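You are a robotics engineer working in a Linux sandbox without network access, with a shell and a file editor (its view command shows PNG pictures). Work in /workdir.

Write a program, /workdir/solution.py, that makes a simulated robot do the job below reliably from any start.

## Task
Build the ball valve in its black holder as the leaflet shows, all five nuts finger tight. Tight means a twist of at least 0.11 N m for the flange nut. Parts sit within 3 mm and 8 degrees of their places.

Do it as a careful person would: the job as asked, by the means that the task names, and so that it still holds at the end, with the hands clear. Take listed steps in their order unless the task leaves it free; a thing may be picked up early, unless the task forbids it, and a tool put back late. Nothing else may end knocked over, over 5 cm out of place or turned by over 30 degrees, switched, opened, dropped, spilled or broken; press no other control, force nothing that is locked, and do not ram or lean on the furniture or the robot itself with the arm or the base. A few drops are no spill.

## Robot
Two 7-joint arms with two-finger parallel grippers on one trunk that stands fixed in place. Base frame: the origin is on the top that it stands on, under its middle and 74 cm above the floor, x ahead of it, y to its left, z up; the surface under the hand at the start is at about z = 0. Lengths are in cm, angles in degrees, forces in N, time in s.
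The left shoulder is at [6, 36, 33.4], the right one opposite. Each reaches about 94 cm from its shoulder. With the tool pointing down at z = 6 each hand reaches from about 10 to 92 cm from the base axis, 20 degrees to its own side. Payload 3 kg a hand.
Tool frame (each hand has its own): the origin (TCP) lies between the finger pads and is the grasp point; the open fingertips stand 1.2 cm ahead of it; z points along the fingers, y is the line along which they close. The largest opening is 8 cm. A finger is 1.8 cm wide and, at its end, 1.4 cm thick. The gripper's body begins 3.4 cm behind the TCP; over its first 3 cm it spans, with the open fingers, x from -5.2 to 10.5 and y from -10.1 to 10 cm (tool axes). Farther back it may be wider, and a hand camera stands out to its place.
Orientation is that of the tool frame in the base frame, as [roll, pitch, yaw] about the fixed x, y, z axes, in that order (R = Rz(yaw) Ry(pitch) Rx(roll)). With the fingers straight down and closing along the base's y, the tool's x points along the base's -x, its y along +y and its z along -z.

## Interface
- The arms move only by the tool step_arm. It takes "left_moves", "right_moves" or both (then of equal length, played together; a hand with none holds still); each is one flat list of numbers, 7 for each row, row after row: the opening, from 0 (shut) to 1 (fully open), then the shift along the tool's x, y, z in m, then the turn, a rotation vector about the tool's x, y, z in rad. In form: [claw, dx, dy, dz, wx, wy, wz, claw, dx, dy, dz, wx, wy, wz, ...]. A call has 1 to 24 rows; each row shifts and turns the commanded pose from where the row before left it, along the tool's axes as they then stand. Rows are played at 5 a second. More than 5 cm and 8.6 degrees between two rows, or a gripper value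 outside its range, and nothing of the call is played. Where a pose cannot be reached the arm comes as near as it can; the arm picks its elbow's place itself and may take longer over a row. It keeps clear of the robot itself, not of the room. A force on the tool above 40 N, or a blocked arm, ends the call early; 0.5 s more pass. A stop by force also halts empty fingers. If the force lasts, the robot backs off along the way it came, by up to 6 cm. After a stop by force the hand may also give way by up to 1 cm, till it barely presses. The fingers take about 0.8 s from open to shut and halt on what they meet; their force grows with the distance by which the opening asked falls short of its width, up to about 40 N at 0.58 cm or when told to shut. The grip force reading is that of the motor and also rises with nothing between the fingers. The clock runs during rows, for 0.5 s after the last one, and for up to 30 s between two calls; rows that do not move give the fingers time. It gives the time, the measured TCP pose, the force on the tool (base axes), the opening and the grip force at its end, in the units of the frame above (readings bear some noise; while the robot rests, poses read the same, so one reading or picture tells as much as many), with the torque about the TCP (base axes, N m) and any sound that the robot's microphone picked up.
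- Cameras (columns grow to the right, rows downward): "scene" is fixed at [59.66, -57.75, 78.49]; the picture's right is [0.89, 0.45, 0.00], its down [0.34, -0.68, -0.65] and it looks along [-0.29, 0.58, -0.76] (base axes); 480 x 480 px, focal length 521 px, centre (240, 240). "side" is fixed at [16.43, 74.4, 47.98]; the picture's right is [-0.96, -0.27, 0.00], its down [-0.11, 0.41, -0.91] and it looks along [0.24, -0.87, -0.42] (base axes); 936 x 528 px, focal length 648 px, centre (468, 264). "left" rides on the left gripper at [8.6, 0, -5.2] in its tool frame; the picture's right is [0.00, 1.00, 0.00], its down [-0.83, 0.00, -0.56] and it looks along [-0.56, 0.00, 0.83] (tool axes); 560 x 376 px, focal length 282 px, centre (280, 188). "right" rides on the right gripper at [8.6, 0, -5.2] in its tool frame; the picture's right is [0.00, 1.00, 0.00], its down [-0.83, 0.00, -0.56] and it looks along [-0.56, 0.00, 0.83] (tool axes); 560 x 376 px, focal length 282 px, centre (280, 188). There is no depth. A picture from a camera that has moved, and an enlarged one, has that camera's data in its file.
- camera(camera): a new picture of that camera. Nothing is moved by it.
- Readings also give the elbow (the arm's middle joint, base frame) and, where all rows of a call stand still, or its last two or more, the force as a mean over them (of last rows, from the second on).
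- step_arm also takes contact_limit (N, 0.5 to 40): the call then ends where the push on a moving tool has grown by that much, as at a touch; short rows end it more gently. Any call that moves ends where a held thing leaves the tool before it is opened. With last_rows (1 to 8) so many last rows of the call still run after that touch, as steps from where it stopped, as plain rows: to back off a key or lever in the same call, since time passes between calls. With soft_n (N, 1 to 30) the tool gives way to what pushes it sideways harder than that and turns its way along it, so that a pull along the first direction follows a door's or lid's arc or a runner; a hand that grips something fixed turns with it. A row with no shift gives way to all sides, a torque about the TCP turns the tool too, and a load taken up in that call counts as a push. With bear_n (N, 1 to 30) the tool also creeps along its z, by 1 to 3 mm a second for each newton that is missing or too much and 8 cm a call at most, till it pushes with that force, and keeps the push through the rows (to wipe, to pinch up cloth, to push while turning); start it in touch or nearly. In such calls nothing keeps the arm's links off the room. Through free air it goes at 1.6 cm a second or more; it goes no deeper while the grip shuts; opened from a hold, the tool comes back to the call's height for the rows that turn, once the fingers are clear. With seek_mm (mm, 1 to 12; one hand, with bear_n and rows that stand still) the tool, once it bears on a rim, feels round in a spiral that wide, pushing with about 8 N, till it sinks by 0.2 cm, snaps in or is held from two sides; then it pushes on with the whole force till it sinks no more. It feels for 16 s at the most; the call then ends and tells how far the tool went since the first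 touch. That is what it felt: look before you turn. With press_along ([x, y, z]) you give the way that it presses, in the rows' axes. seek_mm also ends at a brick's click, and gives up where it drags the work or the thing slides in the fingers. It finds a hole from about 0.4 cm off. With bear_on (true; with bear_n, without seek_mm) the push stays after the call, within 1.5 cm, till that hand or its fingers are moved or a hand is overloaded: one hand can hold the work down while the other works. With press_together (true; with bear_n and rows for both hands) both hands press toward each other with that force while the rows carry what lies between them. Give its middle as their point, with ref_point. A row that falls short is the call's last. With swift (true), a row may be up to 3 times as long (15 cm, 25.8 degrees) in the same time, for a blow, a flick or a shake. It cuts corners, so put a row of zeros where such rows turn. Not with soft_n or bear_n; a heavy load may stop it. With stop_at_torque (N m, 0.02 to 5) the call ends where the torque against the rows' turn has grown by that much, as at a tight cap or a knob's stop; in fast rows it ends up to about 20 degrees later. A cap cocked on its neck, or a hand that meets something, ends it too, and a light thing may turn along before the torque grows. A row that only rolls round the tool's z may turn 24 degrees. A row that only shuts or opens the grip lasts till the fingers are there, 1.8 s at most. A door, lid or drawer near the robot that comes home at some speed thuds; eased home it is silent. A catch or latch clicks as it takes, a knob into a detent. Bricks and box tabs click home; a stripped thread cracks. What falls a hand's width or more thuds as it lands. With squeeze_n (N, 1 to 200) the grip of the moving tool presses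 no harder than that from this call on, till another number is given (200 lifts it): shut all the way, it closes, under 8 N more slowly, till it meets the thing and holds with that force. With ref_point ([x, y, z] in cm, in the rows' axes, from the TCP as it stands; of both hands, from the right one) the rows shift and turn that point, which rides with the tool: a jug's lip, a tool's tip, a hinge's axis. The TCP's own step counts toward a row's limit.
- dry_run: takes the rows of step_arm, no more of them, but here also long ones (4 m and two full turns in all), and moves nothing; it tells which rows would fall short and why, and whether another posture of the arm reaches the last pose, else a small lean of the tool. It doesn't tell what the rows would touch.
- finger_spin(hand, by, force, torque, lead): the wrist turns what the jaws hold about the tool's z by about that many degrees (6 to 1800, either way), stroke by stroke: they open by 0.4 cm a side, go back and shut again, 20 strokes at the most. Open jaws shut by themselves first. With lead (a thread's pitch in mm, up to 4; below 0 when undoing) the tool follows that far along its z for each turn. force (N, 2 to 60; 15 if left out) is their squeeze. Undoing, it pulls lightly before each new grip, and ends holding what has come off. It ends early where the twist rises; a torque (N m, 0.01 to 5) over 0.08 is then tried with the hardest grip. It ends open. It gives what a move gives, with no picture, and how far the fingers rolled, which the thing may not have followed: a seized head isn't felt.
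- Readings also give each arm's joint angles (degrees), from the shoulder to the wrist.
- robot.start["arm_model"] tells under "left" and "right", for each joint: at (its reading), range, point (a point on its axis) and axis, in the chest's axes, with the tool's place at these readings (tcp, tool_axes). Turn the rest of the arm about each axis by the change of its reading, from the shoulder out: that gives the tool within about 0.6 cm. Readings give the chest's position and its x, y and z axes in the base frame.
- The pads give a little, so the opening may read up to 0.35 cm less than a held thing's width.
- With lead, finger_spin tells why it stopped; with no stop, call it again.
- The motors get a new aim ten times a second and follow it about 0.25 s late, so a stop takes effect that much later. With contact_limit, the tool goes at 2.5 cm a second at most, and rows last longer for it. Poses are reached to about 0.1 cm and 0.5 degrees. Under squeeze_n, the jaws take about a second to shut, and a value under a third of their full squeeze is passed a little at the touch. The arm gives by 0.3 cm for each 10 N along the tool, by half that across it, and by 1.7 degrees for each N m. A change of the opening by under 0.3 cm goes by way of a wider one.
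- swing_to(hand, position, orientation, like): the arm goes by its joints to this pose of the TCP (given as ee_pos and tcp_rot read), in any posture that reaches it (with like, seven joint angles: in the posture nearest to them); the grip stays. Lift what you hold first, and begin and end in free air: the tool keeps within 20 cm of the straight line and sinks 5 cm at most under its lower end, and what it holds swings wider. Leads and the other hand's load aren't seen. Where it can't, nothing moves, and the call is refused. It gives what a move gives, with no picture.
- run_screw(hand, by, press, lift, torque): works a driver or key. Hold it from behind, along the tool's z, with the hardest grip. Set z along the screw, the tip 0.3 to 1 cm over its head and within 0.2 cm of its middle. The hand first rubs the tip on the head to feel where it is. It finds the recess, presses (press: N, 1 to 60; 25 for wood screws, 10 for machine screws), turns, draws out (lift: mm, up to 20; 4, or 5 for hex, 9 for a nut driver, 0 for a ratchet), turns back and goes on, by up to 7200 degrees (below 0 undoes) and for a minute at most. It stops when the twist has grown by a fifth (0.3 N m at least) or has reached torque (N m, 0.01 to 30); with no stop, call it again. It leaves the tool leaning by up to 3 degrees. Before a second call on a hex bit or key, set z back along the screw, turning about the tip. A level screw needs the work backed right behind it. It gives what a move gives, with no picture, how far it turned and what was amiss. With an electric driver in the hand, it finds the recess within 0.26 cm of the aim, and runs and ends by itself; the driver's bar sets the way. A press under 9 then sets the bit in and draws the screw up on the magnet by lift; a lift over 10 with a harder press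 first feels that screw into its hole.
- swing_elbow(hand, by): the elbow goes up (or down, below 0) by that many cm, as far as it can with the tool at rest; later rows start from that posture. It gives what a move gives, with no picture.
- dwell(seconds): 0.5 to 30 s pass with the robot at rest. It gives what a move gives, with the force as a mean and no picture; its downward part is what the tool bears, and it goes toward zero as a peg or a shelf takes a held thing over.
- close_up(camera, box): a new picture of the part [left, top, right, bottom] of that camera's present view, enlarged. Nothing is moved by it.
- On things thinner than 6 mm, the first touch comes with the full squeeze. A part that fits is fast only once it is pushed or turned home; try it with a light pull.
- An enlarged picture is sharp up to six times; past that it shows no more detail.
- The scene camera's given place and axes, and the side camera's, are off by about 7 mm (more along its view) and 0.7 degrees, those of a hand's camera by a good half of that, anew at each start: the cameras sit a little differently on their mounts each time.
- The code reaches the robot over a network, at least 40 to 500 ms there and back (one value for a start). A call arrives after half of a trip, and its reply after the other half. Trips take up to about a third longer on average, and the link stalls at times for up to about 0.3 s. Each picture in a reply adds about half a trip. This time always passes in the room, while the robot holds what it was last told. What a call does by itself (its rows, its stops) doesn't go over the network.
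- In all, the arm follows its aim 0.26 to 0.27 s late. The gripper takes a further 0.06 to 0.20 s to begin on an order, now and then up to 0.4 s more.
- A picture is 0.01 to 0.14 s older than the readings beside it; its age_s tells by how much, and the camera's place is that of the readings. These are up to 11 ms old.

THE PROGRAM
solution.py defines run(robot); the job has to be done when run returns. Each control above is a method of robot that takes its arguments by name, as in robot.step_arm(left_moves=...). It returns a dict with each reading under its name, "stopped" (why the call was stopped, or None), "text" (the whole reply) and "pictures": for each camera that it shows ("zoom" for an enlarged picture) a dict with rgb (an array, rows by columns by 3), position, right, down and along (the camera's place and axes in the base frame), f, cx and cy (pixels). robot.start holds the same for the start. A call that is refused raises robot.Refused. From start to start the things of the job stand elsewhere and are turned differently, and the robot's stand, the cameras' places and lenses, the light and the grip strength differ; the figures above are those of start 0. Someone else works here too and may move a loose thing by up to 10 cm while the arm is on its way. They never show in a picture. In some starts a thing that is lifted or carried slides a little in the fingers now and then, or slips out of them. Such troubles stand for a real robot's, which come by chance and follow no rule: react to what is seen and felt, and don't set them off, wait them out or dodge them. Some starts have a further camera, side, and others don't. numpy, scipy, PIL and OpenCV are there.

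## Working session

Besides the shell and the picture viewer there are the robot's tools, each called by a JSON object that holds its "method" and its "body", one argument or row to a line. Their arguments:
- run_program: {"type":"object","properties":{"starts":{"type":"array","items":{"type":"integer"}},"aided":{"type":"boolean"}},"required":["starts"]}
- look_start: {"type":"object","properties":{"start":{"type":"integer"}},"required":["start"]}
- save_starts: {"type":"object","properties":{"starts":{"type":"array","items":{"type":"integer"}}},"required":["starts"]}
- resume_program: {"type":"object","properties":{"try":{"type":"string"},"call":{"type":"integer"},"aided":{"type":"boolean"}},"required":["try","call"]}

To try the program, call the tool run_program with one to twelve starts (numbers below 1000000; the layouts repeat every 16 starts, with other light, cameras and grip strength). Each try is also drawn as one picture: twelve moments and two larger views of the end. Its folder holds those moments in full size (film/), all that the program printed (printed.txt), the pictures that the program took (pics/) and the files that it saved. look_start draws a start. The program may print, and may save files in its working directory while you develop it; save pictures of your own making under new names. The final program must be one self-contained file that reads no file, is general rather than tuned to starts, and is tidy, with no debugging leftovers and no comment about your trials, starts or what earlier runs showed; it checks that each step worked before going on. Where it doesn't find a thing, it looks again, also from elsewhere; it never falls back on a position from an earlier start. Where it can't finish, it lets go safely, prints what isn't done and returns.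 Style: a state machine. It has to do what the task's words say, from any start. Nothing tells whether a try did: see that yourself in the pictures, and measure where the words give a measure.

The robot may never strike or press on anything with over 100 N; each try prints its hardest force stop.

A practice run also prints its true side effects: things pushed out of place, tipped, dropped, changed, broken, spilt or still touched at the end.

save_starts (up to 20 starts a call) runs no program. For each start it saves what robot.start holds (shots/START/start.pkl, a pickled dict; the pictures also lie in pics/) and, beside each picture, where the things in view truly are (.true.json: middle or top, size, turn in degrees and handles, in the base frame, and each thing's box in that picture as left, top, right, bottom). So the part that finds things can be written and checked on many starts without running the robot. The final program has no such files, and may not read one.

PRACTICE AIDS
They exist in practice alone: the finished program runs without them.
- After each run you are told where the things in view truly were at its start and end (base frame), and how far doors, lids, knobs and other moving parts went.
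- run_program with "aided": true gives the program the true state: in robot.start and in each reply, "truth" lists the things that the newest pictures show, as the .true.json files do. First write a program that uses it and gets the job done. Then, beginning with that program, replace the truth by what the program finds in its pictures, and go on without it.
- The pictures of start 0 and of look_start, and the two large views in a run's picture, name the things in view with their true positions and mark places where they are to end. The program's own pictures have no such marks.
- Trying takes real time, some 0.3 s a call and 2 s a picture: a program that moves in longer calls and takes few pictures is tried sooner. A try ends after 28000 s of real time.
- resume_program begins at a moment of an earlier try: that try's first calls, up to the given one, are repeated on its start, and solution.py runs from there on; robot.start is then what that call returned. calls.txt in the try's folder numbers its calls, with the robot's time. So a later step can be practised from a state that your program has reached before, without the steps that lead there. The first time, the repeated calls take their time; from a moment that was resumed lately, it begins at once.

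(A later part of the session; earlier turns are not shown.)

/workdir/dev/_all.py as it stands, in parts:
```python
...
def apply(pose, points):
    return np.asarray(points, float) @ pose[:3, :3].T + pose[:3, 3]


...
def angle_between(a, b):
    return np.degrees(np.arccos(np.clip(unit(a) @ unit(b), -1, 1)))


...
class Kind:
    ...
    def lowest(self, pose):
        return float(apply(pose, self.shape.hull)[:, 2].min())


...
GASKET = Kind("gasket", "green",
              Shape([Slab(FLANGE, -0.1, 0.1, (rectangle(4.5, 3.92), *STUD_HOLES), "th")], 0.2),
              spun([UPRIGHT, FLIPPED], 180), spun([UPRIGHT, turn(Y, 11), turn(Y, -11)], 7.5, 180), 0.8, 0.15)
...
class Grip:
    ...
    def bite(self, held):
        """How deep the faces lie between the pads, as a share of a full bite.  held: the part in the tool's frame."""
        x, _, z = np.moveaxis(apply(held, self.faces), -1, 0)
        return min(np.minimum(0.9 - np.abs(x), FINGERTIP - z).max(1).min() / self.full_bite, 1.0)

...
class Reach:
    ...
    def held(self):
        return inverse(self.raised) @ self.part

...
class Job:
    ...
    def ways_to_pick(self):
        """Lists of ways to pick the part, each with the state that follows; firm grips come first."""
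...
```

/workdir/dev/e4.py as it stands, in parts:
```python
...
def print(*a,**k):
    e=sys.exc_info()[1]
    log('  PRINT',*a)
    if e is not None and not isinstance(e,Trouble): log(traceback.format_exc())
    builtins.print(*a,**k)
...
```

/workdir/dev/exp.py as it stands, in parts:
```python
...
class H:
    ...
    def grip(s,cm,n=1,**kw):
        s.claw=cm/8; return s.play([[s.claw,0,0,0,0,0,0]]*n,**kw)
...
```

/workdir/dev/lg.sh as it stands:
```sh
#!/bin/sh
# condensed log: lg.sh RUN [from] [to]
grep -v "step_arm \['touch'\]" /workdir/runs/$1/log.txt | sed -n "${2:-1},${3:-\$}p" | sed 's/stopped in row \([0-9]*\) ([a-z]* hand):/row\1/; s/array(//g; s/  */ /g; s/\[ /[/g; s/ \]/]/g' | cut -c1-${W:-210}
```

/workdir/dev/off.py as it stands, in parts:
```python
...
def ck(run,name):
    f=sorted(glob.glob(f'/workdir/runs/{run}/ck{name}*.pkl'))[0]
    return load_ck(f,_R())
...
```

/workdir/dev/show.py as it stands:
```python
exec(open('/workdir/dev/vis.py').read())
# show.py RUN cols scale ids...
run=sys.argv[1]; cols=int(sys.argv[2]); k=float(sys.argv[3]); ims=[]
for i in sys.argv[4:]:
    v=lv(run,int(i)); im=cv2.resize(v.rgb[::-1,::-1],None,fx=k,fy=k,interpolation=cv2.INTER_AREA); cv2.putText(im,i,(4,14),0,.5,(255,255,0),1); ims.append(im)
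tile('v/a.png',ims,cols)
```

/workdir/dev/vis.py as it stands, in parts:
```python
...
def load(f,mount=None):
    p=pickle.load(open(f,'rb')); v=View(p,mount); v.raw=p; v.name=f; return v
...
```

```bash
cd /workdir && for s in 27 18 29; do W=230 sh dev/lg.sh 022_start$s | tail -42 | cut -c1-230; echo; done; tail -22 runs/022_start27/calls.txt | cut -c1-200
```

```text
[863 1681s] stem [218, 219] top [0.12 0.04 13.15] yaw 0.0 | ball [0. 0.1 7.4] y179 t1
[863 1681s] placed [218, 219] [0.08 0.08 13.16] yaw -0.5 tilt 3.0 h 0.76 merit 1.29 | nut [0.1 0.1 13.1] y-91 t1
[863 1681s] STEADY nut cpu 153 real 1707 rss 332
[868 1688s] lever v221 yaw -0.2 [7.31 0.1 10.32] yaw -0.2 tilt 6.4 | ball [0. 0.1 7.4] y179 t1; lever [5. 0.1 10.6] y0 t7
[871 1694s] approach 8 #0 right cost 0.2 lean 58 yaw 90 lift 0.00 w 1.93
[876 1700s] SCREW nut cpu 155 real 1720 rss 333
[879 1708s] approach 4 #0 left cost 1.8 lean 0 yaw 170 lift 0.76 w 1.30
[883 1712s] nut v222 [0.1 0.06 13.11] yaw 1.1 tilt 0.4 h 0.71 | nut [0.1 0.1 13.1] y-89 t1 ball [0. 0.1 7.4] y-178 t1; lever [5. 0.3 10.6] y1 t7
[886 1729s] spin (60.0, 1.1) False
[887 1729s] nut v223 [0.11 0.06 13.02] yaw 50.3 tilt 0.3 h 0.62 | nut [0.1 0.1 13.] y-100 t1 ball [0. 0.1 7.4] y-178 t1; lever [5. 0.3 10.6] y0 t7
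[890 1746s] spin (60.0, 1.1) False
[891 1746s] nut v224 [0.1 0.07 12.84] yaw 62.1 tilt 0.1 h 0.44 | nut [0.1 0.1 12.9] y-87 t1 ball [0. 0.1 7.4] y-178 t1; lever [5. 0.3 10.6] y0 t7
[894 1762s] spin (60.0, 1.1) False
[895 1762s] nut v225 [0.1 0.06 12.71] yaw 59.7 tilt 0.2 h 0.31 | nut [0.1 0.1 12.8] y-90 t1 ball [0. 0.1 7.4] y-178 t1; lever [5. 0.3 10.6] y0 t7
[898 1778s] spin (60.0, 1.1) False
[899 1778s] nut v226 [0.11 0.05 12.65] yaw 24.1 tilt 0.2 h 0.25 | nut [0.1 0.1 12.6] y-66 t1 ball [0. 0.1 7.4] y-178 t1; lever [5. 0.3 10.6] y0 t7
[902 1795s] spin (60.0, 1.1) False
[903 1795s] nut v227 [0.09 0.04 12.57] yaw 50.7 tilt 0.2 h 0.17 | nut [0. 0.1 12.5] y-39 t1 ball [0. 0.1 7.4] y-178 t1; lever [5. 0.2 10.6] y1 t6
[906 1800s] tighten False need 0.170 given 13 rolled 19.9 open 1.23 G 24 F [-0.3, 0.4, 0.4]
[907 1800s] nut v228 [0.08 0.04 12.52] yaw 33.5 tilt 0.1 h 0.12 | nut [0.1 0.1 12.5] y-57 t1 ball [0. 0.1 7.4] y-179 t1; lever [5. 0.2 10.7] y0 t6
[910 1818s] spin (60.0, 1.1) False
[911 1818s] nut v229 [0.09 0.06 12.35] yaw 51.8 tilt 0.0 h 0.00 | nut [0.1 0.1 12.4] y-32 t1 ball [0. 0.1 7.4] y178 t1; lever [5. 0.2 11.] y1 t1
[914 1823s] tighten False need 0.170 given 26 rolled 20.2 open 1.26 G 24 F [0.2, 0.0, 0.5]
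[915 1823s] nut v230 [0.1 0.07 12.31] yaw 30.7 tilt 0.2 h 0.00 | nut [0.1 0.2 12.4] y-57 t1 ball [0. 0.1 7.4] y176 t1; lever [5. 0.3 11.] y0 t1
[918 1843s] spin (60.0, 1.1) False
[919 1843s] nut v231 [0.11 0.08 12.29] yaw 51.0 tilt 0.2 h 0.00 | nut [0.1 0.1 12.4] y-99 t1 ball [0. 0.1 7.4] y177 t1; lever [5. 0.3 11.] y1 t1
[922 1849s] tighten False need 0.170 given 39 rolled 19.6 open 1.23 G 24 F [-2.3, 1.5, 2.5]
[923 1849s] nut v232 [0.1 0.06 12.29] yaw 31.8 tilt 0.1 h 0.00 | nut [0.1 0.1 12.4] y-115 t1 ball [0. 0.1 7.4] y176 t1; lever [5. 0.3 11.] y0 t1
[926 1867s] spin (60.0, 1.1) False
[927 1867s] nut v233 [0.11 0.07 12.33] yaw 34.7 tilt 0.2 h 0.00 | nut [0.1 0.1 12.4] y-115 t1 ball [0. 0.1 7.4] y176 t1; lever [5. 0.2 11.] y1 t1
[930 1874s] tighten True need 0.170 given 47 rolled 14.9 open 1.25 G 24 F [-0.3, 0.2, -0.3]
[931 1874s] nut v234 [0.1 0.05 12.39] yaw 22.9 tilt 0.1 h 0.00 | nut [0.1 0.1 12.4] y-128 t1 ball [0. 0.1 7.4] y176 t1; lever [5. 0.3 11.1] y1 t1
[934 1878s] tighten True need 0.170 given 47 rolled 5.5 open 1.25 G 24 F [0.1, 0.7, 0.1]
[935 1878s] nut v235 [0.11 0.07 12.3] yaw 20.6 tilt 0.1 h 0.00 | nut [0.1 0.1 12.4] y-130 t1 ball [0. 0.1 7.4] y176 t1; lever [5. 0.2 11.] y0 t1
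[936 1880s] TICK_OFF nut cpu 157 real 2093 rss 333
[936 1880s] FINISH cpu 157 real 2093 rss 333
[939 1884s] ! step_arm ['row4 the force on the tool passed its limit at 40 N (the readings are from after the stop) (hand on the other arm); the commanded pose is now the measured one']
[940 1885s] ! step_arm ['row3 the force on the tool passed its limit at 40 N (the readings are from after the stop) (hand on the other arm); the commanded pose is now the measured one']
[940 1885s] REFUSED swing_to right [19.2 -22.3 69.7] it found no way there; nothing moved
[947 1896s] lever v237 yaw 1.6 [7.38 0.3 10.97] yaw 1.6 tilt 4.3 | ball [0. 0.1 7.4] y176 t1; lever [5. 0.2 11.] y0 t1
[949 1902s] PRINT The valve is built.
[949 1902s] PRINT left: 0 sim 1902 cpu 159

[820 1646s] CHECK nut cpu 128 real 1628 rss 323
[824 1649s] stem [204, 205] top [0.1 -0.1 13.15] yaw 0.0 | ball [0. -0.1 7.4] y0 t1
[824 1649s] placed [204, 205] [0.1 -0.08 13.21] yaw 1.6 tilt 3.5 h 0.81 merit 1.22 | nut [0.1 -0. 13.1] y30 t1
[824 1649s] STEADY nut cpu 128 real 1630 rss 323
[829 1655s] lever v207 yaw -0.5 [7.34 -0.08 10.33] yaw -0.5 tilt 6.5 | ball [0. -0.1 7.4] y0 t1; lever [5. -0.1 10.6] y0 t7
[832 1665s] approach 8 #0 right cost 0.2 lean 58 yaw 134 lift 0.00 w 1.93
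[837 1672s] SCREW nut cpu 130 real 1647 rss 345
[840 1677s] approach 4 #0 left cost 1.8 lean 0 yaw -145 lift 0.81 w 1.30
[844 1681s] nut v208 [0.14 -0.07 13.15] yaw 2.5 tilt 0.3 h 0.75 | nut [0.1 -0. 13.1] y32 t1 ball [-0. -0. 7.4] y2 t1; lever [5. 0.2 10.6] y2 t7
[847 1698s] spin (60.0, 1.1) False
[848 1698s] nut v209 [0.16 -0.07 13.06] yaw 17.6 tilt 0.3 h 0.66 | nut [0.1 -0. 13.] y48 t1 ball [0. 0. 7.4] y2 t1; lever [5. 0.2 10.6] y2 t7
[851 1715s] spin (60.0, 1.1) False
[852 1715s] nut v210 [0.14 -0.08 12.96] yaw 54.4 tilt 0.4 h 0.56 | nut [0.1 -0. 12.9] y84 t1 ball [0. 0. 7.4] y2 t1; lever [5. 0.2 10.6] y2 t7
[855 1732s] spin (60.0, 1.1) False
[856 1732s] nut v211 [0.15 -0.06 12.78] yaw 11.2 tilt 0.3 h 0.38 | nut [0.1 -0. 12.8] y102 t1 ball [0. 0. 7.4] y2 t1; lever [5. 0.2 10.6] y2 t7
[859 1748s] spin (60.0, 1.1) False
[860 1748s] nut v212 [0.13 -0.08 12.63] yaw 50.2 tilt 0.3 h 0.23 | nut [0.1 -0. 12.7] y143 t1 ball [0. 0. 7.4] y2 t1; lever [5. 0.2 10.6] y2 t7
[862 1764s] spin (60.0, 1.1) False
[863 1764s] nut v213 [0.15 -0.06 12.53] yaw -7.8 tilt 0.2 h 0.13 | nut [0.1 -0. 12.6] y147 t1 ball [-0. -0. 7.4] y2 t1; lever [5. 0.2 10.6] y2 t7
[866 1769s] tighten False need 0.170 given 13 rolled 19.9 open 1.27 G 25 F [0.3, -0.2, 0.6]
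[867 1769s] nut v214 [0.08 -0.1 12.55] yaw 35.4 tilt 0.2 h 0.15 | nut [0. 0. 12.5] y125 t0 ball [0. 0. 7.4] y1 t0; lever [5. 0.2 10.6] y1 t6
[870 1786s] spin (60.0, 1.1) False
[871 1786s] nut v215 [0.12 -0.08 12.49] yaw 12.9 tilt 0.1 h 0.09 | nut [0.1 -0. 12.4] y163 t1 ball [0. 0. 7.4] y0 t1; lever [5.1 0.1 10.9] y2 t3
[874 1792s] tighten False need 0.170 given 26 rolled 19.9 open 1.28 G 25 F [0.2, -0.6, -0.6]
[875 1792s] nut v216 [0.07 -0.08 12.46] yaw -5.6 tilt 0.1 h 0.06 | nut [0.1 -0. 12.4] y144 t1 ball [0. 0. 7.4] y-1 t1; lever [5.1 0.1 10.9] y2 t3
[878 1812s] spin (60.0, 1.1) False
[879 1812s] nut v217 [0.14 -0.08 12.43] yaw -9.0 tilt 0.4 h 0.03 | nut [0.1 -0. 12.4] y24 t1 ball [0. 0. 7.4] y-2 t1; lever [5.1 0.1 11.] y2 t1
[882 1819s] tighten False need 0.170 given 39 rolled 19.7 open 1.29 G 25 F [-0.4, -0.5, 0.5]
[883 1819s] nut v218 [0.13 -0.09 12.42] yaw 34.7 tilt 0.2 h 0.02 | nut [0.1 -0. 12.4] y5 t1 ball [0. 0. 7.4] y-2 t1; lever [5.1 0.1 11.] y2 t1
[886 1837s] spin (60.0, 1.1) False
[887 1837s] nut v219 [0.13 -0.07 12.35] yaw 33.9 tilt 0.2 h 0.00 | nut [0.1 -0. 12.4] y5 t1 ball [0. 0. 7.4] y-2 t1; lever [5.1 0.1 11.] y2 t1
[890 1843s] tighten True need 0.170 given 42 rolled 10.9 open 1.29 G 25 F [0.6, 0.9, -0.1]
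[891 1843s] nut v220 [0.13 -0.1 12.43] yaw 24.6 tilt 0.2 h 0.03 | nut [0.1 -0. 12.4] y-4 t1 ball [0. 0. 7.4] y-2 t1; lever [5.1 0.1 11.] y2 t1
[894 1848s] tighten True need 0.170 given 42 rolled 3.7 open 1.27 G 25 F [-0.7, -0.3, 0.7]
[895 1848s] nut v221 [0.11 -0.09 12.42] yaw 23.4 tilt 0.3 h 0.02 | nut [0.1 -0. 12.4] y-5 t1 ball [0. 0. 7.4] y-2 t1; lever [5.1 0.1 11.] y2 t1
[896 1849s] TICK_OFF nut cpu 132 real 1992 rss 345
[896 1849s] FINISH cpu 132 real 1993 rss 345
[899 1853s] ! step_arm ['row5 the force on the tool passed its limit at 58 N (the readings are from after the stop) (hand on the other arm); the commanded pose is now the measured one']
[900 1854s] ! step_arm ['row3 the force on the tool passed its limit at 54 N (the readings are from after the stop) (hand on the other arm); the commanded pose is now the measured one']
[909 1874s] lever v223 yaw 1.8 [7.43 0.25 10.94] yaw 1.8 tilt 1.7 | ball [0. 0. 7.4] y-2 t1; lever [5.1 0.1 11.] y2 t1
[911 1883s] PRINT The valve is built.
[911 1883s] PRINT left: 0 sim 1883 cpu 134

[812 1500s] gripped 1.37 refit [0.01 0. 0.01] err [-0.03 0. -0.] F [-0.5, -0.6, 0.3]
[815 1502s] held v202 same [0.32 -0. 1.] open 1.37 | [0.2 0. 1.]
[815 1502s] CARRY nut cpu 124 real 1547 rss 298
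[819 1511s] held v203 same [0.32 -0. 1.] open 1.37 | [0.3 0.1 1.1]
[819 1511s] INSERT nut cpu 124 real 1555 rss 298
[820 1511s] stem [204] top [0.1 0.01 13.15] yaw 0.0 | ball [0. -0. 7.4] y0 t0
[823 1516s] in h 0.74 off [0.06 0.] F [1.2, -0.8, -2.4] T [-0.04, -0.07, -0.04]
[823 1516s] in h 0.74 off [0.06 0.] F [1.2, -0.8, -2.4] T [-0.04, -0.07, -0.04]
[824 1517s] CHECK nut cpu 124 real 1564 rss 298
[828 1520s] stem [205, 206] top [0.09 0.06 13.15] yaw 0.0 | ball [0. -0. 7.4] y0 t1
[828 1520s] placed [205, 206] [-0.04 -0. 13.02] yaw 0.8 tilt 1.7 h 0.62 merit 1.21 | nut [0. 0.1 13.1] y-90 t1
[828 1520s] STEADY nut cpu 125 real 1567 rss 298
[833 1526s] lever v208 yaw 0.3 [7.28 0.08 10.33] yaw 0.3 tilt 6.6 | ball [0. -0. 7.4] y0 t1; lever [4.9 0.1 10.6] y0 t7
[836 1532s] approach 8 #0 right cost 0.6 lean 58 yaw 90 lift 0.00 w 1.93
[841 1538s] SCREW nut cpu 127 real 1583 rss 298
[844 1542s] approach 4 #0 left cost 2.0 lean 0 yaw -140 lift 0.62 w 1.30
[848 1546s] nut v209 [0.04 0.04 13.19] yaw 61.0 tilt 0.1 h 0.79 | nut [0. 0.1 13.1] y-89 t1 ball [0. -0. 7.4] y1 t1; lever [4.9 0.2 10.6] y1 t7
[851 1563s] spin (60.0, 1.1) False
[852 1563s] nut v210 [0.03 -0.01 13.07] yaw 9.6 tilt 0.1 h 0.67 | nut [0. -0. 13.] y-81 t0 ball [0. -0. 7.4] y1 t0; lever [4.9 0.2 10.6] y1 t7
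[855 1580s] spin (60.0, 1.1) False
[856 1580s] nut v211 [0.03 -0.01 12.95] yaw 41.0 tilt 0.1 h 0.55 | nut [0. -0. 12.9] y-49 t0 ball [0. -0. 7.4] y1 t0; lever [4.9 0.2 10.6] y1 t7
[859 1596s] spin (60.0, 1.1) False
[860 1596s] nut v212 [0.02 -0.01 12.84] yaw 42.4 tilt 0.1 h 0.44 | nut [0. -0. 12.8] y-48 t1 ball [0. -0. 7.4] y1 t0; lever [4.9 0.2 10.6] y1 t7
[863 1613s] spin (60.0, 1.1) False
[864 1613s] nut v213 [0.02 -0.01 12.7] yaw 40.8 tilt 0.1 h 0.30 | nut [0. -0. 12.7] y-49 t0 ball [0. -0. 7.4] y1 t0; lever [4.9 0.2 10.6] y1 t6
[867 1629s] spin (60.0, 1.1) False
[868 1629s] nut v214 [0.03 -0. 12.59] yaw 57.0 tilt 0.1 h 0.19 | nut [0. -0. 12.5] y-33 t1 ball [0. -0. 7.4] y1 t1; lever [4.9 0.2 10.6] y1 t6
[871 1645s] spin (60.0, 1.1) False
[872 1645s] nut v215 [0.02 0. 12.49] yaw 23.0 tilt 0.1 h 0.09 | nut [0. -0. 12.4] y-7 t0 ball [0. -0. 7.4] y0 t0; lever [4.9 0.2 11.] y1 t2
[875 1651s] tighten False need 0.170 given 13 rolled 19.8 open 1.22 G 39 F [0.0, -0.2, 0.6]
[876 1651s] nut v216 [0.02 0.01 12.51] yaw 3.5 tilt 0.1 h 0.11 | nut [0. -0. 12.4] y-27 t0 ball [0. -0. 7.4] y-1 t0; lever [4.9 0.2 11.] y1 t1
[879 1661s] spin (60.0, 1.1) True
[880 1661s] nut v217 [0.01 -0.01 12.46] yaw 25.3 tilt 0.1 h 0.06 | nut [0. -0. 12.4] y-124 t0 ball [0. -0. 7.4] y-1 t0; lever [4.9 0.2 11.1] y1 t0
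[883 1668s] tighten True need 0.170 given 24 rolled 17.7 open 1.27 G 40 F [-0.1, -0.2, 0.2]
[884 1668s] nut v218 [0.03 0.02 12.44] yaw 10.4 tilt 0.1 h 0.04 | nut [0. -0. 12.4] y-140 t0 ball [0. -0. 7.4] y-2 t0; lever [4.9 0.2 11.1] y1 t0
[887 1672s] tighten True need 0.170 given 24 rolled 4.6 open 1.24 G 40 F [-0.6, 0.7, 0.6]
[888 1672s] nut v219 [0.02 0. 12.46] yaw 8.3 tilt 0.1 h 0.06 | nut [0. -0. 12.4] y-142 t1 ball [0. -0. 7.4] y-1 t1; lever [5. 0.2 11.1] y1 t1
[889 1673s] TICK_OFF nut cpu 128 real 1881 rss 298
[889 1673s] FINISH cpu 128 real 1881 rss 298
[900 1694s] lever v221 yaw 0.9 [7.29 0.17 10.85] yaw 0.9 tilt 2.8 | ball [0. -0. 7.4] y-1 t1; lever [5. 0.2 11.1] y1 t1
[902 1704s] PRINT The valve is built.
[902 1704s] PRINT left: 0 sim 1704 cpu 131

928 1868.1 s step_arm
929 1872.4 s step_arm
930 1873.9 s step_arm
931 1874.0 s close_up
932 1875.0 s step_arm
933 1877.0 s step_arm
934 1878.2 s step_arm
935 1878.3 s close_up
936 1879.5 s step_arm
937 1881.0 s step_arm
938 1882.3 s step_arm
939 1883.8 s step_arm
940 1884.8 s step_arm
941 1888.8 s swing_to
942 1890.3 s step_arm
943 1891.2 s step_arm
944 1892.8 s swing_to
945 1892.9 s close_up
946 1895.5 s swing_to
947 1895.6 s close_up
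948 1900.2 s swing_to
949 1902.5 s swing_to
```

```bash
cd /workdir && W=220 sh dev/lg.sh 022_start27 | sed -n '/FIND gasket/,/TICK_OFF gasket/p'; echo; W=220 sh dev/lg.sh 022_start26 | sed -n '/FIND gasket/,/TICK_OFF gasket/p'; echo;  W=220 sh dev/lg.sh 022_start22 | grep -v "head pan" | sed -n '/FIND gasket/,/TICK_OFF gasket/p'
```

```text
[233 415s] FIND gasket cpu 74 real 469 rss 303
[240 430s] examine gasket True [69, 70] [-29.75 1.78 1.41] yaw 176.0 tilt 10.9 {'gasket': 1.09} | gasket [-29.8 1.8 1.5] y-4 t11
[240 430s] PICK gasket cpu 75 real 479 rss 303
[246 453s] approach 3 #0 right cost 3.6 lean 2 yaw -94 lift 0.41 w 5.60
[251 458s] ! step_arm ['row1 the force on the tool passed its limit at 40 N (the readings are from after the stop); the commanded pose is now the measured one']
[252 461s] PRINT gasket: the grip missed
[252 461s] RECOVER gasket cpu 77 real 497 rss 303
[252 461s] FIND gasket cpu 77 real 497 rss 303
[259 478s] examine gasket True [72, 73] [-29.99 -0.09 1.37] yaw -177.2 tilt 10.7 {'gasket': 1.05} | gasket [-30. -0.1 1.4] y2 t11
[259 478s] PICK gasket cpu 78 real 508 rss 303
[265 499s] approach 1 #0 right cost 4.1 lean 2 yaw -87 lift 0.44 w 5.60
[270 506s] gripped 5.48 refit [-0.01 -0.02 -0.01] err [0.05 -0.02 -0.1] F [0.6, -0.4, -0.6]
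[273 508s] held v75 same [2.95 0. 0.8] open 5.48 | [3. 0.1 0.7]
[273 508s] CARRY gasket cpu 79 real 526 rss 303
[277 517s] held v76 same [2.95 0. 0.8] open 5.48 | [3. -0. 0.8]
[277 517s] INSERT gasket cpu 80 real 533 rss 303
[280 524s] in h 1.09 off [-0.12 0.01] F [0.0, -0.3, 1.0] T [0.0, 0.12, -0.07]
[281 525s] CHECK gasket cpu 80 real 539 rss 303
[285 527s] stem [77, 78] top [0.05 0.05 13.14] yaw 8.3 | ball [0. 0.1 7.4] y-173 t0
[285 527s] placed [77, 78] [-0.03 0. 6.38] yaw 0.3 tilt 0.4 h -0.02 merit 1.12 | gasket [-0.1 -0. 6.4] y179 t0
[285 527s] TICK_OFF gasket cpu 80 real 542 rss 303

[213 413s] FIND gasket cpu 55 real 420 rss 287
[218 420s] examine gasket True [63, 64] [-30.26 3.72 1.39] yaw 158.4 tilt 10.9 {'gasket': 1.15} | gasket [-30.3 3.7 1.5] y-21 t11
[218 420s] PICK gasket cpu 56 real 427 rss 287
[221 429s] approach 2 #0 right cost 2.8 lean 2 yaw 68 lift 0.43 w 5.60
[227 439s] PRINT gasket: the grip missed
[227 439s] RECOVER gasket cpu 58 real 437 rss 287
[227 439s] FIND gasket cpu 58 real 437 rss 287
[232 448s] examine gasket True [66, 67] [-30.81 2.91 1.32] yaw 161.9 tilt 10.8 {'gasket': 1.12} | gasket [-30.8 2.9 1.5] y-17 t11
[232 448s] PICK gasket cpu 59 real 444 rss 287
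[235 455s] approach 1 #0 right cost 3.7 lean 2 yaw 72 lift 0.48 w 5.60
[240 462s] gripped 5.45 refit [0. -0. 0.02] err [-0.06 0.02 -0.06] F [0.0, -0.1, -0.1]
[243 465s] held v69 same [3.07 -0. 0.78] open 5.45 | [3.1 -0. 0.6]
[243 465s] CARRY gasket cpu 60 real 455 rss 287
[245 471s] ! step_arm ['row20 the held thing left the tool; the commanded pose is now the measured one']
[254 489s] survey ([30.9 , -0.94, 13.36]),) leve1.29(33,-1) bonn0.98(-2,-19) glan1.00(34,13) nut0.97(29,19) nut0.87(43,-2) nut1.11(13,-16) gask1.22(1,-9) nut1.04(7,-12) nut1.09(-6,12) stee0.91(-20,8)
[254 489s] PRINT gasket: it slipped out
[254 489s] RECOVER gasket cpu 66 real 478 rss 301
[254 489s] FIND gasket cpu 66 real 478 rss 301
[260 506s] examine gasket True [73, 74] [0.7 -8.05 1.17] yaw 104.7 tilt 12.6 {'gasket': 1.1} | gasket [0.7 -8.1 1.1] y105 t168
[260 506s] PICK gasket cpu 68 real 489 rss 301
[263 516s] approach 4 #0 left cost 1.6 lean 13 yaw -165 lift 0.32 w 5.60
[268 523s] gripped 5.56 refit [0. -0.01 -0.01] err [0.03 0.02 -0.11] F [0.1, 0.4, -0.3]
[271 526s] held v76 same [2.9 -0. 1.13] open 5.56 | [2.8 0. 1.1]
[271 526s] CARRY gasket cpu 70 real 505 rss 301
[274 532s] held v77 same [2.9 -0. 1.13] open 5.56 | [2.9 -0. 1.1]
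[274 532s] INSERT gasket cpu 71 real 511 rss 301
[277 541s] in h 0.06 off [-0.08 0.05] F [-0.5, 0.6, -0.1] T [0.07, -0.02, 0.03]
[278 543s] CHECK gasket cpu 71 real 519 rss 301
[282 546s] stem [78, 79] top [0.05 0.04 13.15] yaw 0.8 | ball [0.1 -0. 7.4] y-179 t0
[282 546s] placed [78, 79] [-0. -0.04 6.43] yaw 0.2 tilt 0.1 h 0.03 merit 1.10 | gasket [0. -0. 6.4] y-179 t180
[282 546s] TICK_OFF gasket cpu 71 real 522 rss 301

[315 571s] FIND gasket cpu 103 real 573 rss 342
[320 576s] examine gasket True [95, 96] [-24.68 3.87 1.4] yaw -179.1 tilt 10.8 {'gasket': 1.15} | gasket [-24.6 3.9 1.5] y0 t11
[320 576s] PICK gasket cpu 104 real 579 rss 342
[323 582s] approach 2 #0 right cost 2.7 lean 2 yaw 91 lift 0.42 w 5.60
[328 588s] gripped 5.45 refit [0.01 -0. 0.01] err [-0.07 0.13 -0.05] F [-2.1, -1.1, 3.4]
[339 608s] survey ([34.73, 33.7 , 2.72]),) leve0.88(29,6) bonn0.93(1,-18) glan1.06(10,7) pack1.01(38,7) nut0.90(12,-18) nut0.98(21,-8) nut0.85(39,-3) nut0.74(29,8) gask1.01(-24,2) nut0.76(-12,2) stee1.01(-16,6) nut0.71(-
[339 608s] PRINT gasket: it slipped out
[339 608s] RECOVER gasket cpu 112 real 611 rss 342
[339 608s] FIND gasket cpu 112 real 611 rss 342
[343 620s] examine gasket True [101, 102] [-23.63 1.43 1.49] yaw -149.8 tilt 9.6 {'gasket': 1.05} | gasket [-23.6 1.4 1.5] y29 t11
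[343 620s] PICK gasket cpu 114 real 618 rss 342
[349 642s] approach 4 #0 right cost 3.4 lean 20 yaw 120 lift 0.44 w 5.60
[352 644s] PRINT gasket: the fingers met something
[352 644s] RECOVER gasket cpu 117 real 634 rss 342
[352 644s] FIND gasket cpu 117 real 634 rss 342
[357 651s] examine gasket True [104, 105] [-23.61 1.42 1.56] yaw -150.0 tilt 9.5 {'gasket': 1.06} | gasket [-23.6 1.4 1.5] y29 t11
[357 651s] PICK gasket cpu 118 real 640 rss 342
[360 659s] approach 5 #0 right cost 2.9 lean 10 yaw -59 lift 0.45 w 5.60
[366 667s] PRINT gasket: the grip missed
[366 667s] RECOVER gasket cpu 120 real 649 rss 342
[366 667s] FIND gasket cpu 120 real 649 rss 342
[371 674s] examine gasket True [107, 108] [-23.26 0.77 1.48] yaw -133.0 tilt 9.8 {'gasket': 1.1} | gasket [-23.3 0.8 1.5] y46 t11
[371 674s] PICK gasket cpu 121 real 654 rss 342
[376 690s] approach 2 #0 left cost 4.9 lean 14 yaw -42 lift 0.56 w 5.60
[381 696s] gripped 5.49 refit [0.02 0.01 -0.01] err [-0.02 0.02 -0.18] F [-0.2, -0.6, 1.2]
[384 698s] held v110 same [2.68 0. 1.9] open 5.49 | [2.7 -0.1 1.9]
[384 698s] CARRY gasket cpu 122 real 667 rss 342
[387 703s] held v111 same [2.68 0. 1.9] open 5.49 | [2.7 -0.1 1.9]
[387 703s] INSERT gasket cpu 123 real 671 rss 342
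[390 708s] in h 1.61 off [0.12 -0.02] F [4.0, -0.7, 0.4] T [0.05, -0.14, 0.0]
[391 710s] CHECK gasket cpu 123 real 677 rss 342
[395 712s] stem [112, 113] top [0.02 -0.02 13.15] yaw -0.1 | ball [0. -0. 7.4] y-1 t0
[395 712s] placed [112, 113] [-0.02 -0.07 7.78] yaw -0.3 tilt 10.9 h 1.38 merit 1.11 | gasket [0. -0.1 7.8] y0 t11
[398 717s] stem [112, 113, 114] top [0.03 -0.03 13.13] yaw -0.2 | ball [0. -0. 7.4] y-1 t0
[398 717s] placed [112, 113, 114] [-0. -0.08 7.7] yaw -0.2 tilt 10.6 h 1.30 merit 1.00 | gasket [0. -0.1 7.8] y0 t11
[400 719s] stem [112, 113, 114, 115] top [0.03 -0.03 13.12] yaw 0.6 | ball [0. -0. 7.4] y-1 t0
[400 719s] placed [112, 113, 114, 115] [0. -0.08 7.7] yaw -0.3 tilt 10.8 h 1.30 merit 0.97 | gasket [0. -0.1 7.8] y0 t11
[402 727s] stem [112, 113, 114, 115, 116] top [0.03 -0.04 13.12] yaw 0.7 | ball [0. -0. 7.4] y-1 t0
[402 727s] placed [112, 113, 114, 115, 116] [0. -0.08 7.69] yaw -0.3 tilt 10.9 h 1.29 merit 0.95 | gasket [0. -0.1 7.8] y0 t11
[402 727s] PICK gasket cpu 125 real 690 rss 342
[405 736s] approach 6 #0 left cost 1.3 lean 15 yaw -90 lift 0.00 w 5.60
[410 742s] gripped 5.56 refit [0. -0. 0.02] err [-0.01 0.05 -0.06] F [-0.7, 0.8, 0.2]
[413 744s] held v118 same [2.96 -0. 0.95] open 5.56 | [2.9 0. 0.9]
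[413 744s] CARRY gasket cpu 127 real 705 rss 342
[416 749s] held v119 same [2.96 -0. 0.95] open 5.56 | [2.9 -0. 0.8]
[416 749s] INSERT gasket cpu 128 real 710 rss 342
[419 756s] in h 0.51 off [0.01 0.02] F [0.3, -0.1, 0.4] T [-0.01, 0.0, 0.02]
[420 757s] CHECK gasket cpu 128 real 718 rss 342
[424 760s] stem [120, 121] top [-0.02 -0.01 13.16] yaw 1.0 | ball [0. -0. 7.4] y0 t0
[424 760s] placed [120, 121] [-0.06 -0.02 6.43] yaw 0.7 tilt 0.9 h 0.03 merit 1.09 | gasket [0. -0. 6.4] y0 t0
[424 760s] TICK_OFF gasket cpu 128 real 721 rss 342
```

```bash
cd /workdir && export OMP_NUM_THREADS=1 && cat dev/off.py && for s in 1 21 29 18; do W=200 sh dev/lg.sh 022_start$s | sed -n '/FIND gasket/,/TICK_OFF gasket/p' | grep "examine\|approach\|gripped\| in \|held"; done; sed -n 76,82p runs/022_start27/log.txt | cut -c1-150; sed -n 68,74p runs/022_start26/log.txt | cut -c1-150; ls runs/022_start27 | grep pick | head -8 | tr '\n' ' ';  ls runs/022_start26 | grep pick | head -8| tr '\n' ' '; ls runs/022_start22 | grep pick | head -14| tr '\n' ' '
```

```text
# offline access to checkpoints: exec this, then job,state=ck(run,name)
exec(open('/workdir/dev/vis.py').read())
import io,os,traceback
DEV=dict(calls=0,n=0)
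def log(*a): print(*a)
_s=open('/workdir/dev/e4.py').read(); exec(_s[:_s.index('def truths(')])
class _R:
    class Refused(Exception): pass
def ck(run,name):
    f=sorted(glob.glob(f'/workdir/runs/{run}/ck{name}*.pkl'))[0]
    return load_ck(f,_R())
def lw(run,i,job=None):
    v=lv(run,i); v.masked[:]=0; v.blockers.append((Shape(finger_blocks(v.raw['opening']),5.0),v.raw['tool']))
    return job.bench.blocked(v) if job else v
[225 415s] examine gasket True [68, 69] [-26.61 4.49 1.76] yaw 178.4 tilt 0.1 {'gasket': 1.14} | gasket [-26.6 4.4 1.8] y-1 t0
[228 423s] approach 6 #0 left cost 1.7 lean 0 yaw -92 lift 0.00 w 5.60
[233 430s] gripped 5.54 refit [0.01 -0. 0.02] err [-0. 0.08 0.05] F [0.0, -0.5, -1.2]
[236 432s] held v71 same [3.01 -0. 0.64] open 5.54 | [3. -0. 0.6]
[239 438s] held v72 same [3.01 -0. 0.64] open 5.54 | [3. -0. 0.6]
[242 446s] in h 0.49 off [0.01 -0.15] F [-1.3, -0.6, 3.2] T [0.01, 0.1, -0.01]
[217 436s] examine gasket True [63, 64] [-26.27 4.57 1.7] yaw -155.3 tilt 0.5 {'gasket': 1.13} | gasket [-26.3 4.4 1.8] y25 t0
[220 446s] approach 6 #0 left cost 1.3 lean 0 yaw -65 lift 0.00 w 5.60
[225 453s] gripped 5.56 refit [-0.01 -0.01 -0.] err [-0.05 -0.01 0.05] F [0.9, -0.4, -0.5]
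[228 456s] held v66 same [3.05 -0. 0.65] open 5.57 | [3.2 -0. 0.5]
[231 462s] held v67 same [3.05 -0. 0.65] open 5.57 | [3.1 -0. 0.5]
[236 470s] held v68 same [3.05 -0. 0.65] open 5.57 | [3.2 -0.1 0.5]
[241 477s] held v69 same [3.05 -0. 0.65] open 5.57 | [3.2 -0. 0.5]
[246 484s] held v70 same [3.05 -0. 0.65] open 5.57 | [3.2 -0. 0.6]
[251 492s] held v71 same [3.05 -0. 0.65] open 5.57 | [3.2 -0. 0.6]
[254 500s] in h 0.50 off [-0.08 -0.] F [0.2, -2.1, 0.6] T [-0.01, -0.04, -0.04]
[214 358s] examine gasket True [64, 65] [-29.06 2.57 1.54] yaw -153.9 tilt 8.4 {'gasket': 1.16} | gasket [-29.1 2.6 1.6] y25 t8
[217 369s] approach 4 #0 left cost 1.6 lean 8 yaw -63 lift 0.00 w 5.60
[222 374s] gripped 5.53 refit [0.01 -0. 0.02] err [0.08 0.02 -0.02] F [0.2, -1.4, -0.2]
[225 377s] held v67 same [2.12 0. 1.2] open 5.52 | [2.1 0. 1.1]
[228 382s] held v68 same [2.12 0. 1.2] open 5.52 | [2.2 0. 1.2]
[231 389s] in h 0.54 off [-0.04 0.07] F [-0.2, -0.3, 0.0] T [-0.03, -0.05, 0.0]
[226 405s] examine gasket True [64, 65] [-31.02 1.22 1.49] yaw -158.2 tilt 7.2 {'gasket': 1.13} | gasket [-31.1 1.2 1.5] y22 t7
[229 416s] approach 1 #0 right cost 2.0 lean 5 yaw -23 lift 0.19 w 5.60
[234 423s] gripped 5.56 refit [-0.01 -0.01 -0.02] err [0.08 -0.02 -0.12] F [-1.0, 0.7, 0.6]
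[237 425s] held v67 same [2.68 -0. 1.62] open 5.56 | [2.7 -0. 1.6]
[240 430s] held v68 same [2.68 -0. 1.62] open 5.56 | [2.8 -0. 1.6]
[243 438s] in h 0.25 off [-0.03 -0.02] F [-0.4, 0.2, 0.9] T [0.03, -0.03, 0.01]
[240 430s]   examine gasket True [69, 70] [-29.75   1.78   1.41] yaw 176.0 tilt 10.9 {'gasket': 1.09} | gasket [-29.8   1.8   1.5] y-4 t11
[240 430s] PICK gasket cpu 75 real 479 rss 303
[246 453s]   approach 3 #0 right cost 3.6 lean 2 yaw -94 lift 0.41 w 5.60
[250 457s]    ! step_arm ['touch']
[251 458s]    ! step_arm ['stopped in row 1 (right hand): the force on the tool passed its limit at 40 N (the readings are from after the stop); the c
[252 461s]   PRINT gasket: the grip missed
[252 461s] RECOVER gasket cpu 77 real 497 rss 303
[213 413s] FIND gasket cpu 55 real 420 rss 287
[218 420s]   examine gasket True [63, 64] [-30.26   3.72   1.39] yaw 158.4 tilt 10.9 {'gasket': 1.15} | gasket [-30.3   3.7   1.5] y-21 t11
[218 420s] PICK gasket cpu 56 real 427 rss 287
[221 429s]   approach 2 #0 right cost 2.8 lean 2 yaw 68 lift 0.43 w 5.60
[225 434s]    ! step_arm ['touch']
[227 439s]   PRINT gasket: the grip missed
[227 439s] RECOVER gasket cpu 58 real 437 rss 287
ck0085_pick.pkl ck0115_pick.pkl ck0146_pick.pkl ck0169_pick.pkl ck0206_pick.pkl ck0240_pick.pkl ck0259_pick.pkl ck0324_pick.pkl ck0096_pick.pkl ck0128_pick.pkl ck0158_pick.pkl ck0189_pick.pkl ck0218_pick.pkl ck0232_pick.pkl ck0260_pick.pkl ck0291_pick.pkl ck0092_pick.pkl ck0118_pick.pkl ck0205_pick.pkl ck0246_pick.pkl ck0260_pick.pkl ck0288_pick.pkl ck0320_pick.pkl ck0343_pick.pkl ck0357_pick.pkl ck0371_pick.pkl ck0402_pick.pkl ck0431_pick.pkl ck0464_pick.pkl ck0569_pick.pkl 
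```

```bash
cd /workdir && export OMP_NUM_THREADS=1 && cat > /tmp/g1.py <<'E'
exec(open('/workdir/dev/off.py').read())
for run,c in (('022_start27','0240'),('022_start27','0259'),('022_start26','0218'),('022_start26','0232'),('022_start22','0320'),('022_start22','0343'),('022_start22','0357'),('022_start22','0371')):
    j,_=ck(run,c); b=j.bench
    for n,(P,on) in enumerate(j.ways_to_pick()):
        if P: break
    P.sort(key=lambda option: sum(map(option.like, j.tried)))
    p=P[0]; T=p.raised
    tips=np.array([[x,y*s,1.2] for s in (1,-1) for x in(-.9,.9) for y in (p.grip.width/2,p.opening/2+1.2)])
    f=apply(p.held,p.grip.faces)
    print(run,c,'way',n,'cost %.1f bite %.2f lift %.2f open %.1f'%(p.cost,p.grip.bite(p.held),p.lift,p.opening),'tipz',apply(T,tips)[:,2].round(2),'face depth',(1.2-f[...,2]).max(1).round(2),'low',GASKET.lowest(j.spot.pose).__round__(2),'relroll',angle_between(p.held[:3,1]*np.sign(p.held[1,1]),Y).round(1))
E
python3 /tmp/g1.py; python3 dev/show.py 022_start27 3 0.9 69 70 71 72 73 74
```

```text
022_start27 0240 way 0 cost 3.6 bite 0.94 lift 0.41 open 7.0 tipz [0.98 1.05 0.98 1.05 0.79 0.73 0.79 0.73] face depth [1.06 0.19] low 0.78 relroll 9.0
022_start27 0259 way 0 cost 4.1 bite 0.79 lift 0.44 open 7.0 tipz [0.96 1.01 0.96 1.02 0.79 0.73 0.79 0.73] face depth [1.03 0.16] low 0.75 relroll 9.0
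022_start26 0218 way 0 cost 2.8 bite 0.84 lift 0.43 open 7.0 tipz [0.8  0.73 0.79 0.73 0.98 1.04 0.98 1.04] face depth [0.17 1.04] low 0.75 relroll 9.0
022_start26 0232 way 0 cost 3.7 bite 0.61 lift 0.48 open 6.2 tipz [0.78 0.74 0.78 0.73 0.96 1.01 0.95 1.  ] face depth [0.12 1.  ] low 0.68 relroll 9.0
022_start22 0320 way 0 cost 2.7 bite 0.90 lift 0.42 open 7.0 tipz [0.79 0.73 0.79 0.73 0.96 1.02 0.96 1.02] face depth [0.18 1.06] low 0.77 relroll 9.0
022_start22 0343 way 0 cost 3.4 bite 1.00 lift 0.44 open 7.0 tipz [0.79 0.77 1.41 1.39 0.85 0.87 1.47 1.49] face depth [0.38 1.2 ] low 0.92 relroll 9.0
022_start22 0357 way 0 cost 2.9 bite 0.94 lift 0.45 open 7.0 tipz [1.96 2.28 2.07 2.38 1.04 0.73 1.15 0.83] face depth [0.19 0.19] low 0.96 relroll 0.0
022_start22 0371 way 0 cost 4.9 bite 0.62 lift 0.56 open 6.2 tipz [1.58 1.75 1.95 2.13 0.91 0.73 1.29 1.11] face depth [0.45 0.16] low 0.89 relroll 3.0
```

View /workdir/v/a.png

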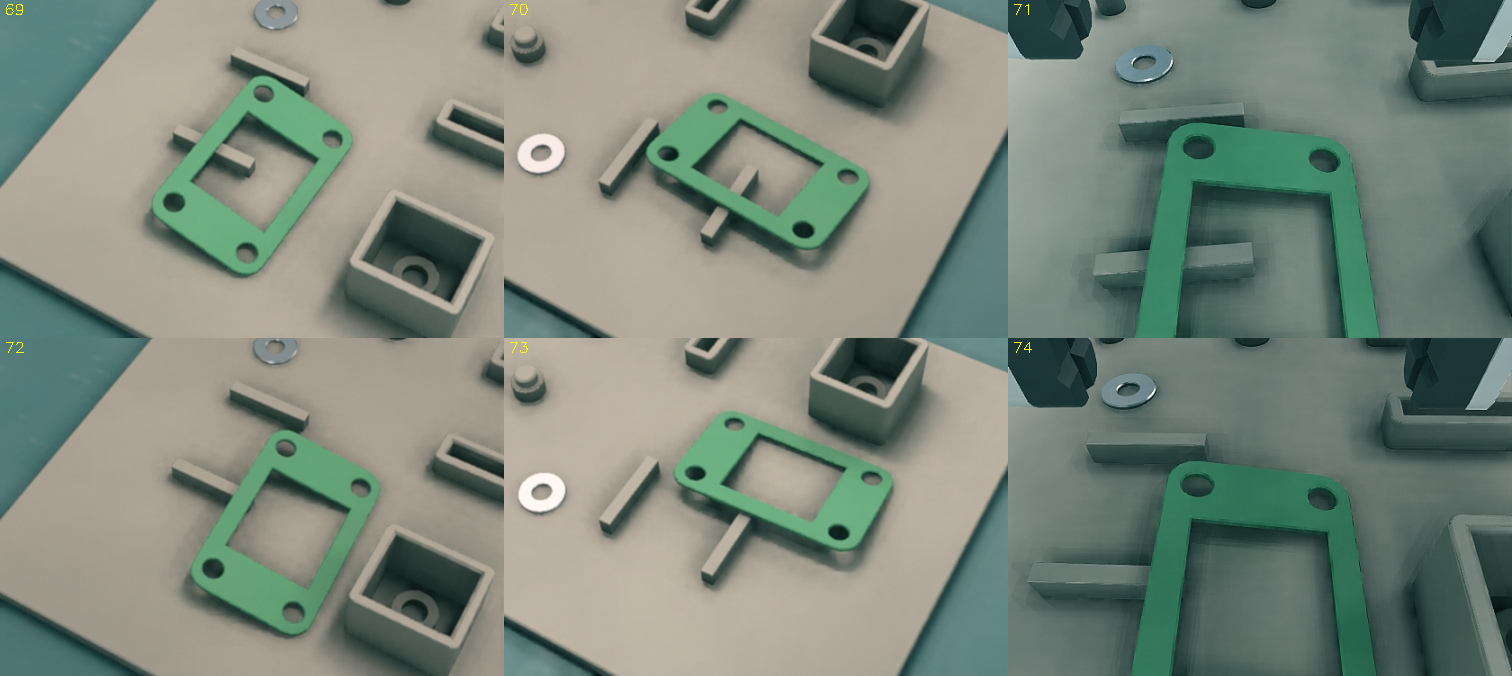

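```bash
cd /workdir && export OMP_NUM_THREADS=1 && cat dev/show.py; python3 - <<'E'
import pickle,cv2,numpy as np
ims=[]
for r,i in (('022_start27',75),('022_start26',69),('022_start21',216),('022_start29',202)):
    d=pickle.load(open(f'runs/{r}/v{i:03d}.pkl','rb')); ims.append(cv2.resize(d['rgb'][::-1,::-1,::-1],None,fx=1.3,fy=1.3,interpolation=cv2.INTER_CUBIC))
h=min(i.shape[0] for i in ims); w=min(i.shape[1] for i in ims); ims=[i[:h,:w] for i in ims]
cv2.imwrite('v/a.png',np.vstack([np.hstack(ims[:2]),np.hstack(ims[2:])]))
E
```

```text
exec(open('/workdir/dev/vis.py').read())
# show.py RUN cols scale ids...
run=sys.argv[1]; cols=int(sys.argv[2]); k=float(sys.argv[3]); ims=[]
for i in sys.argv[4:]:
    v=lv(run,int(i)); im=cv2.resize(v.rgb[::-1,::-1],None,fx=k,fy=k,interpolation=cv2.INTER_AREA); cv2.putText(im,i,(4,14),0,.5,(255,255,0),1); ims.append(im)
tile('v/a.png',ims,cols)
```

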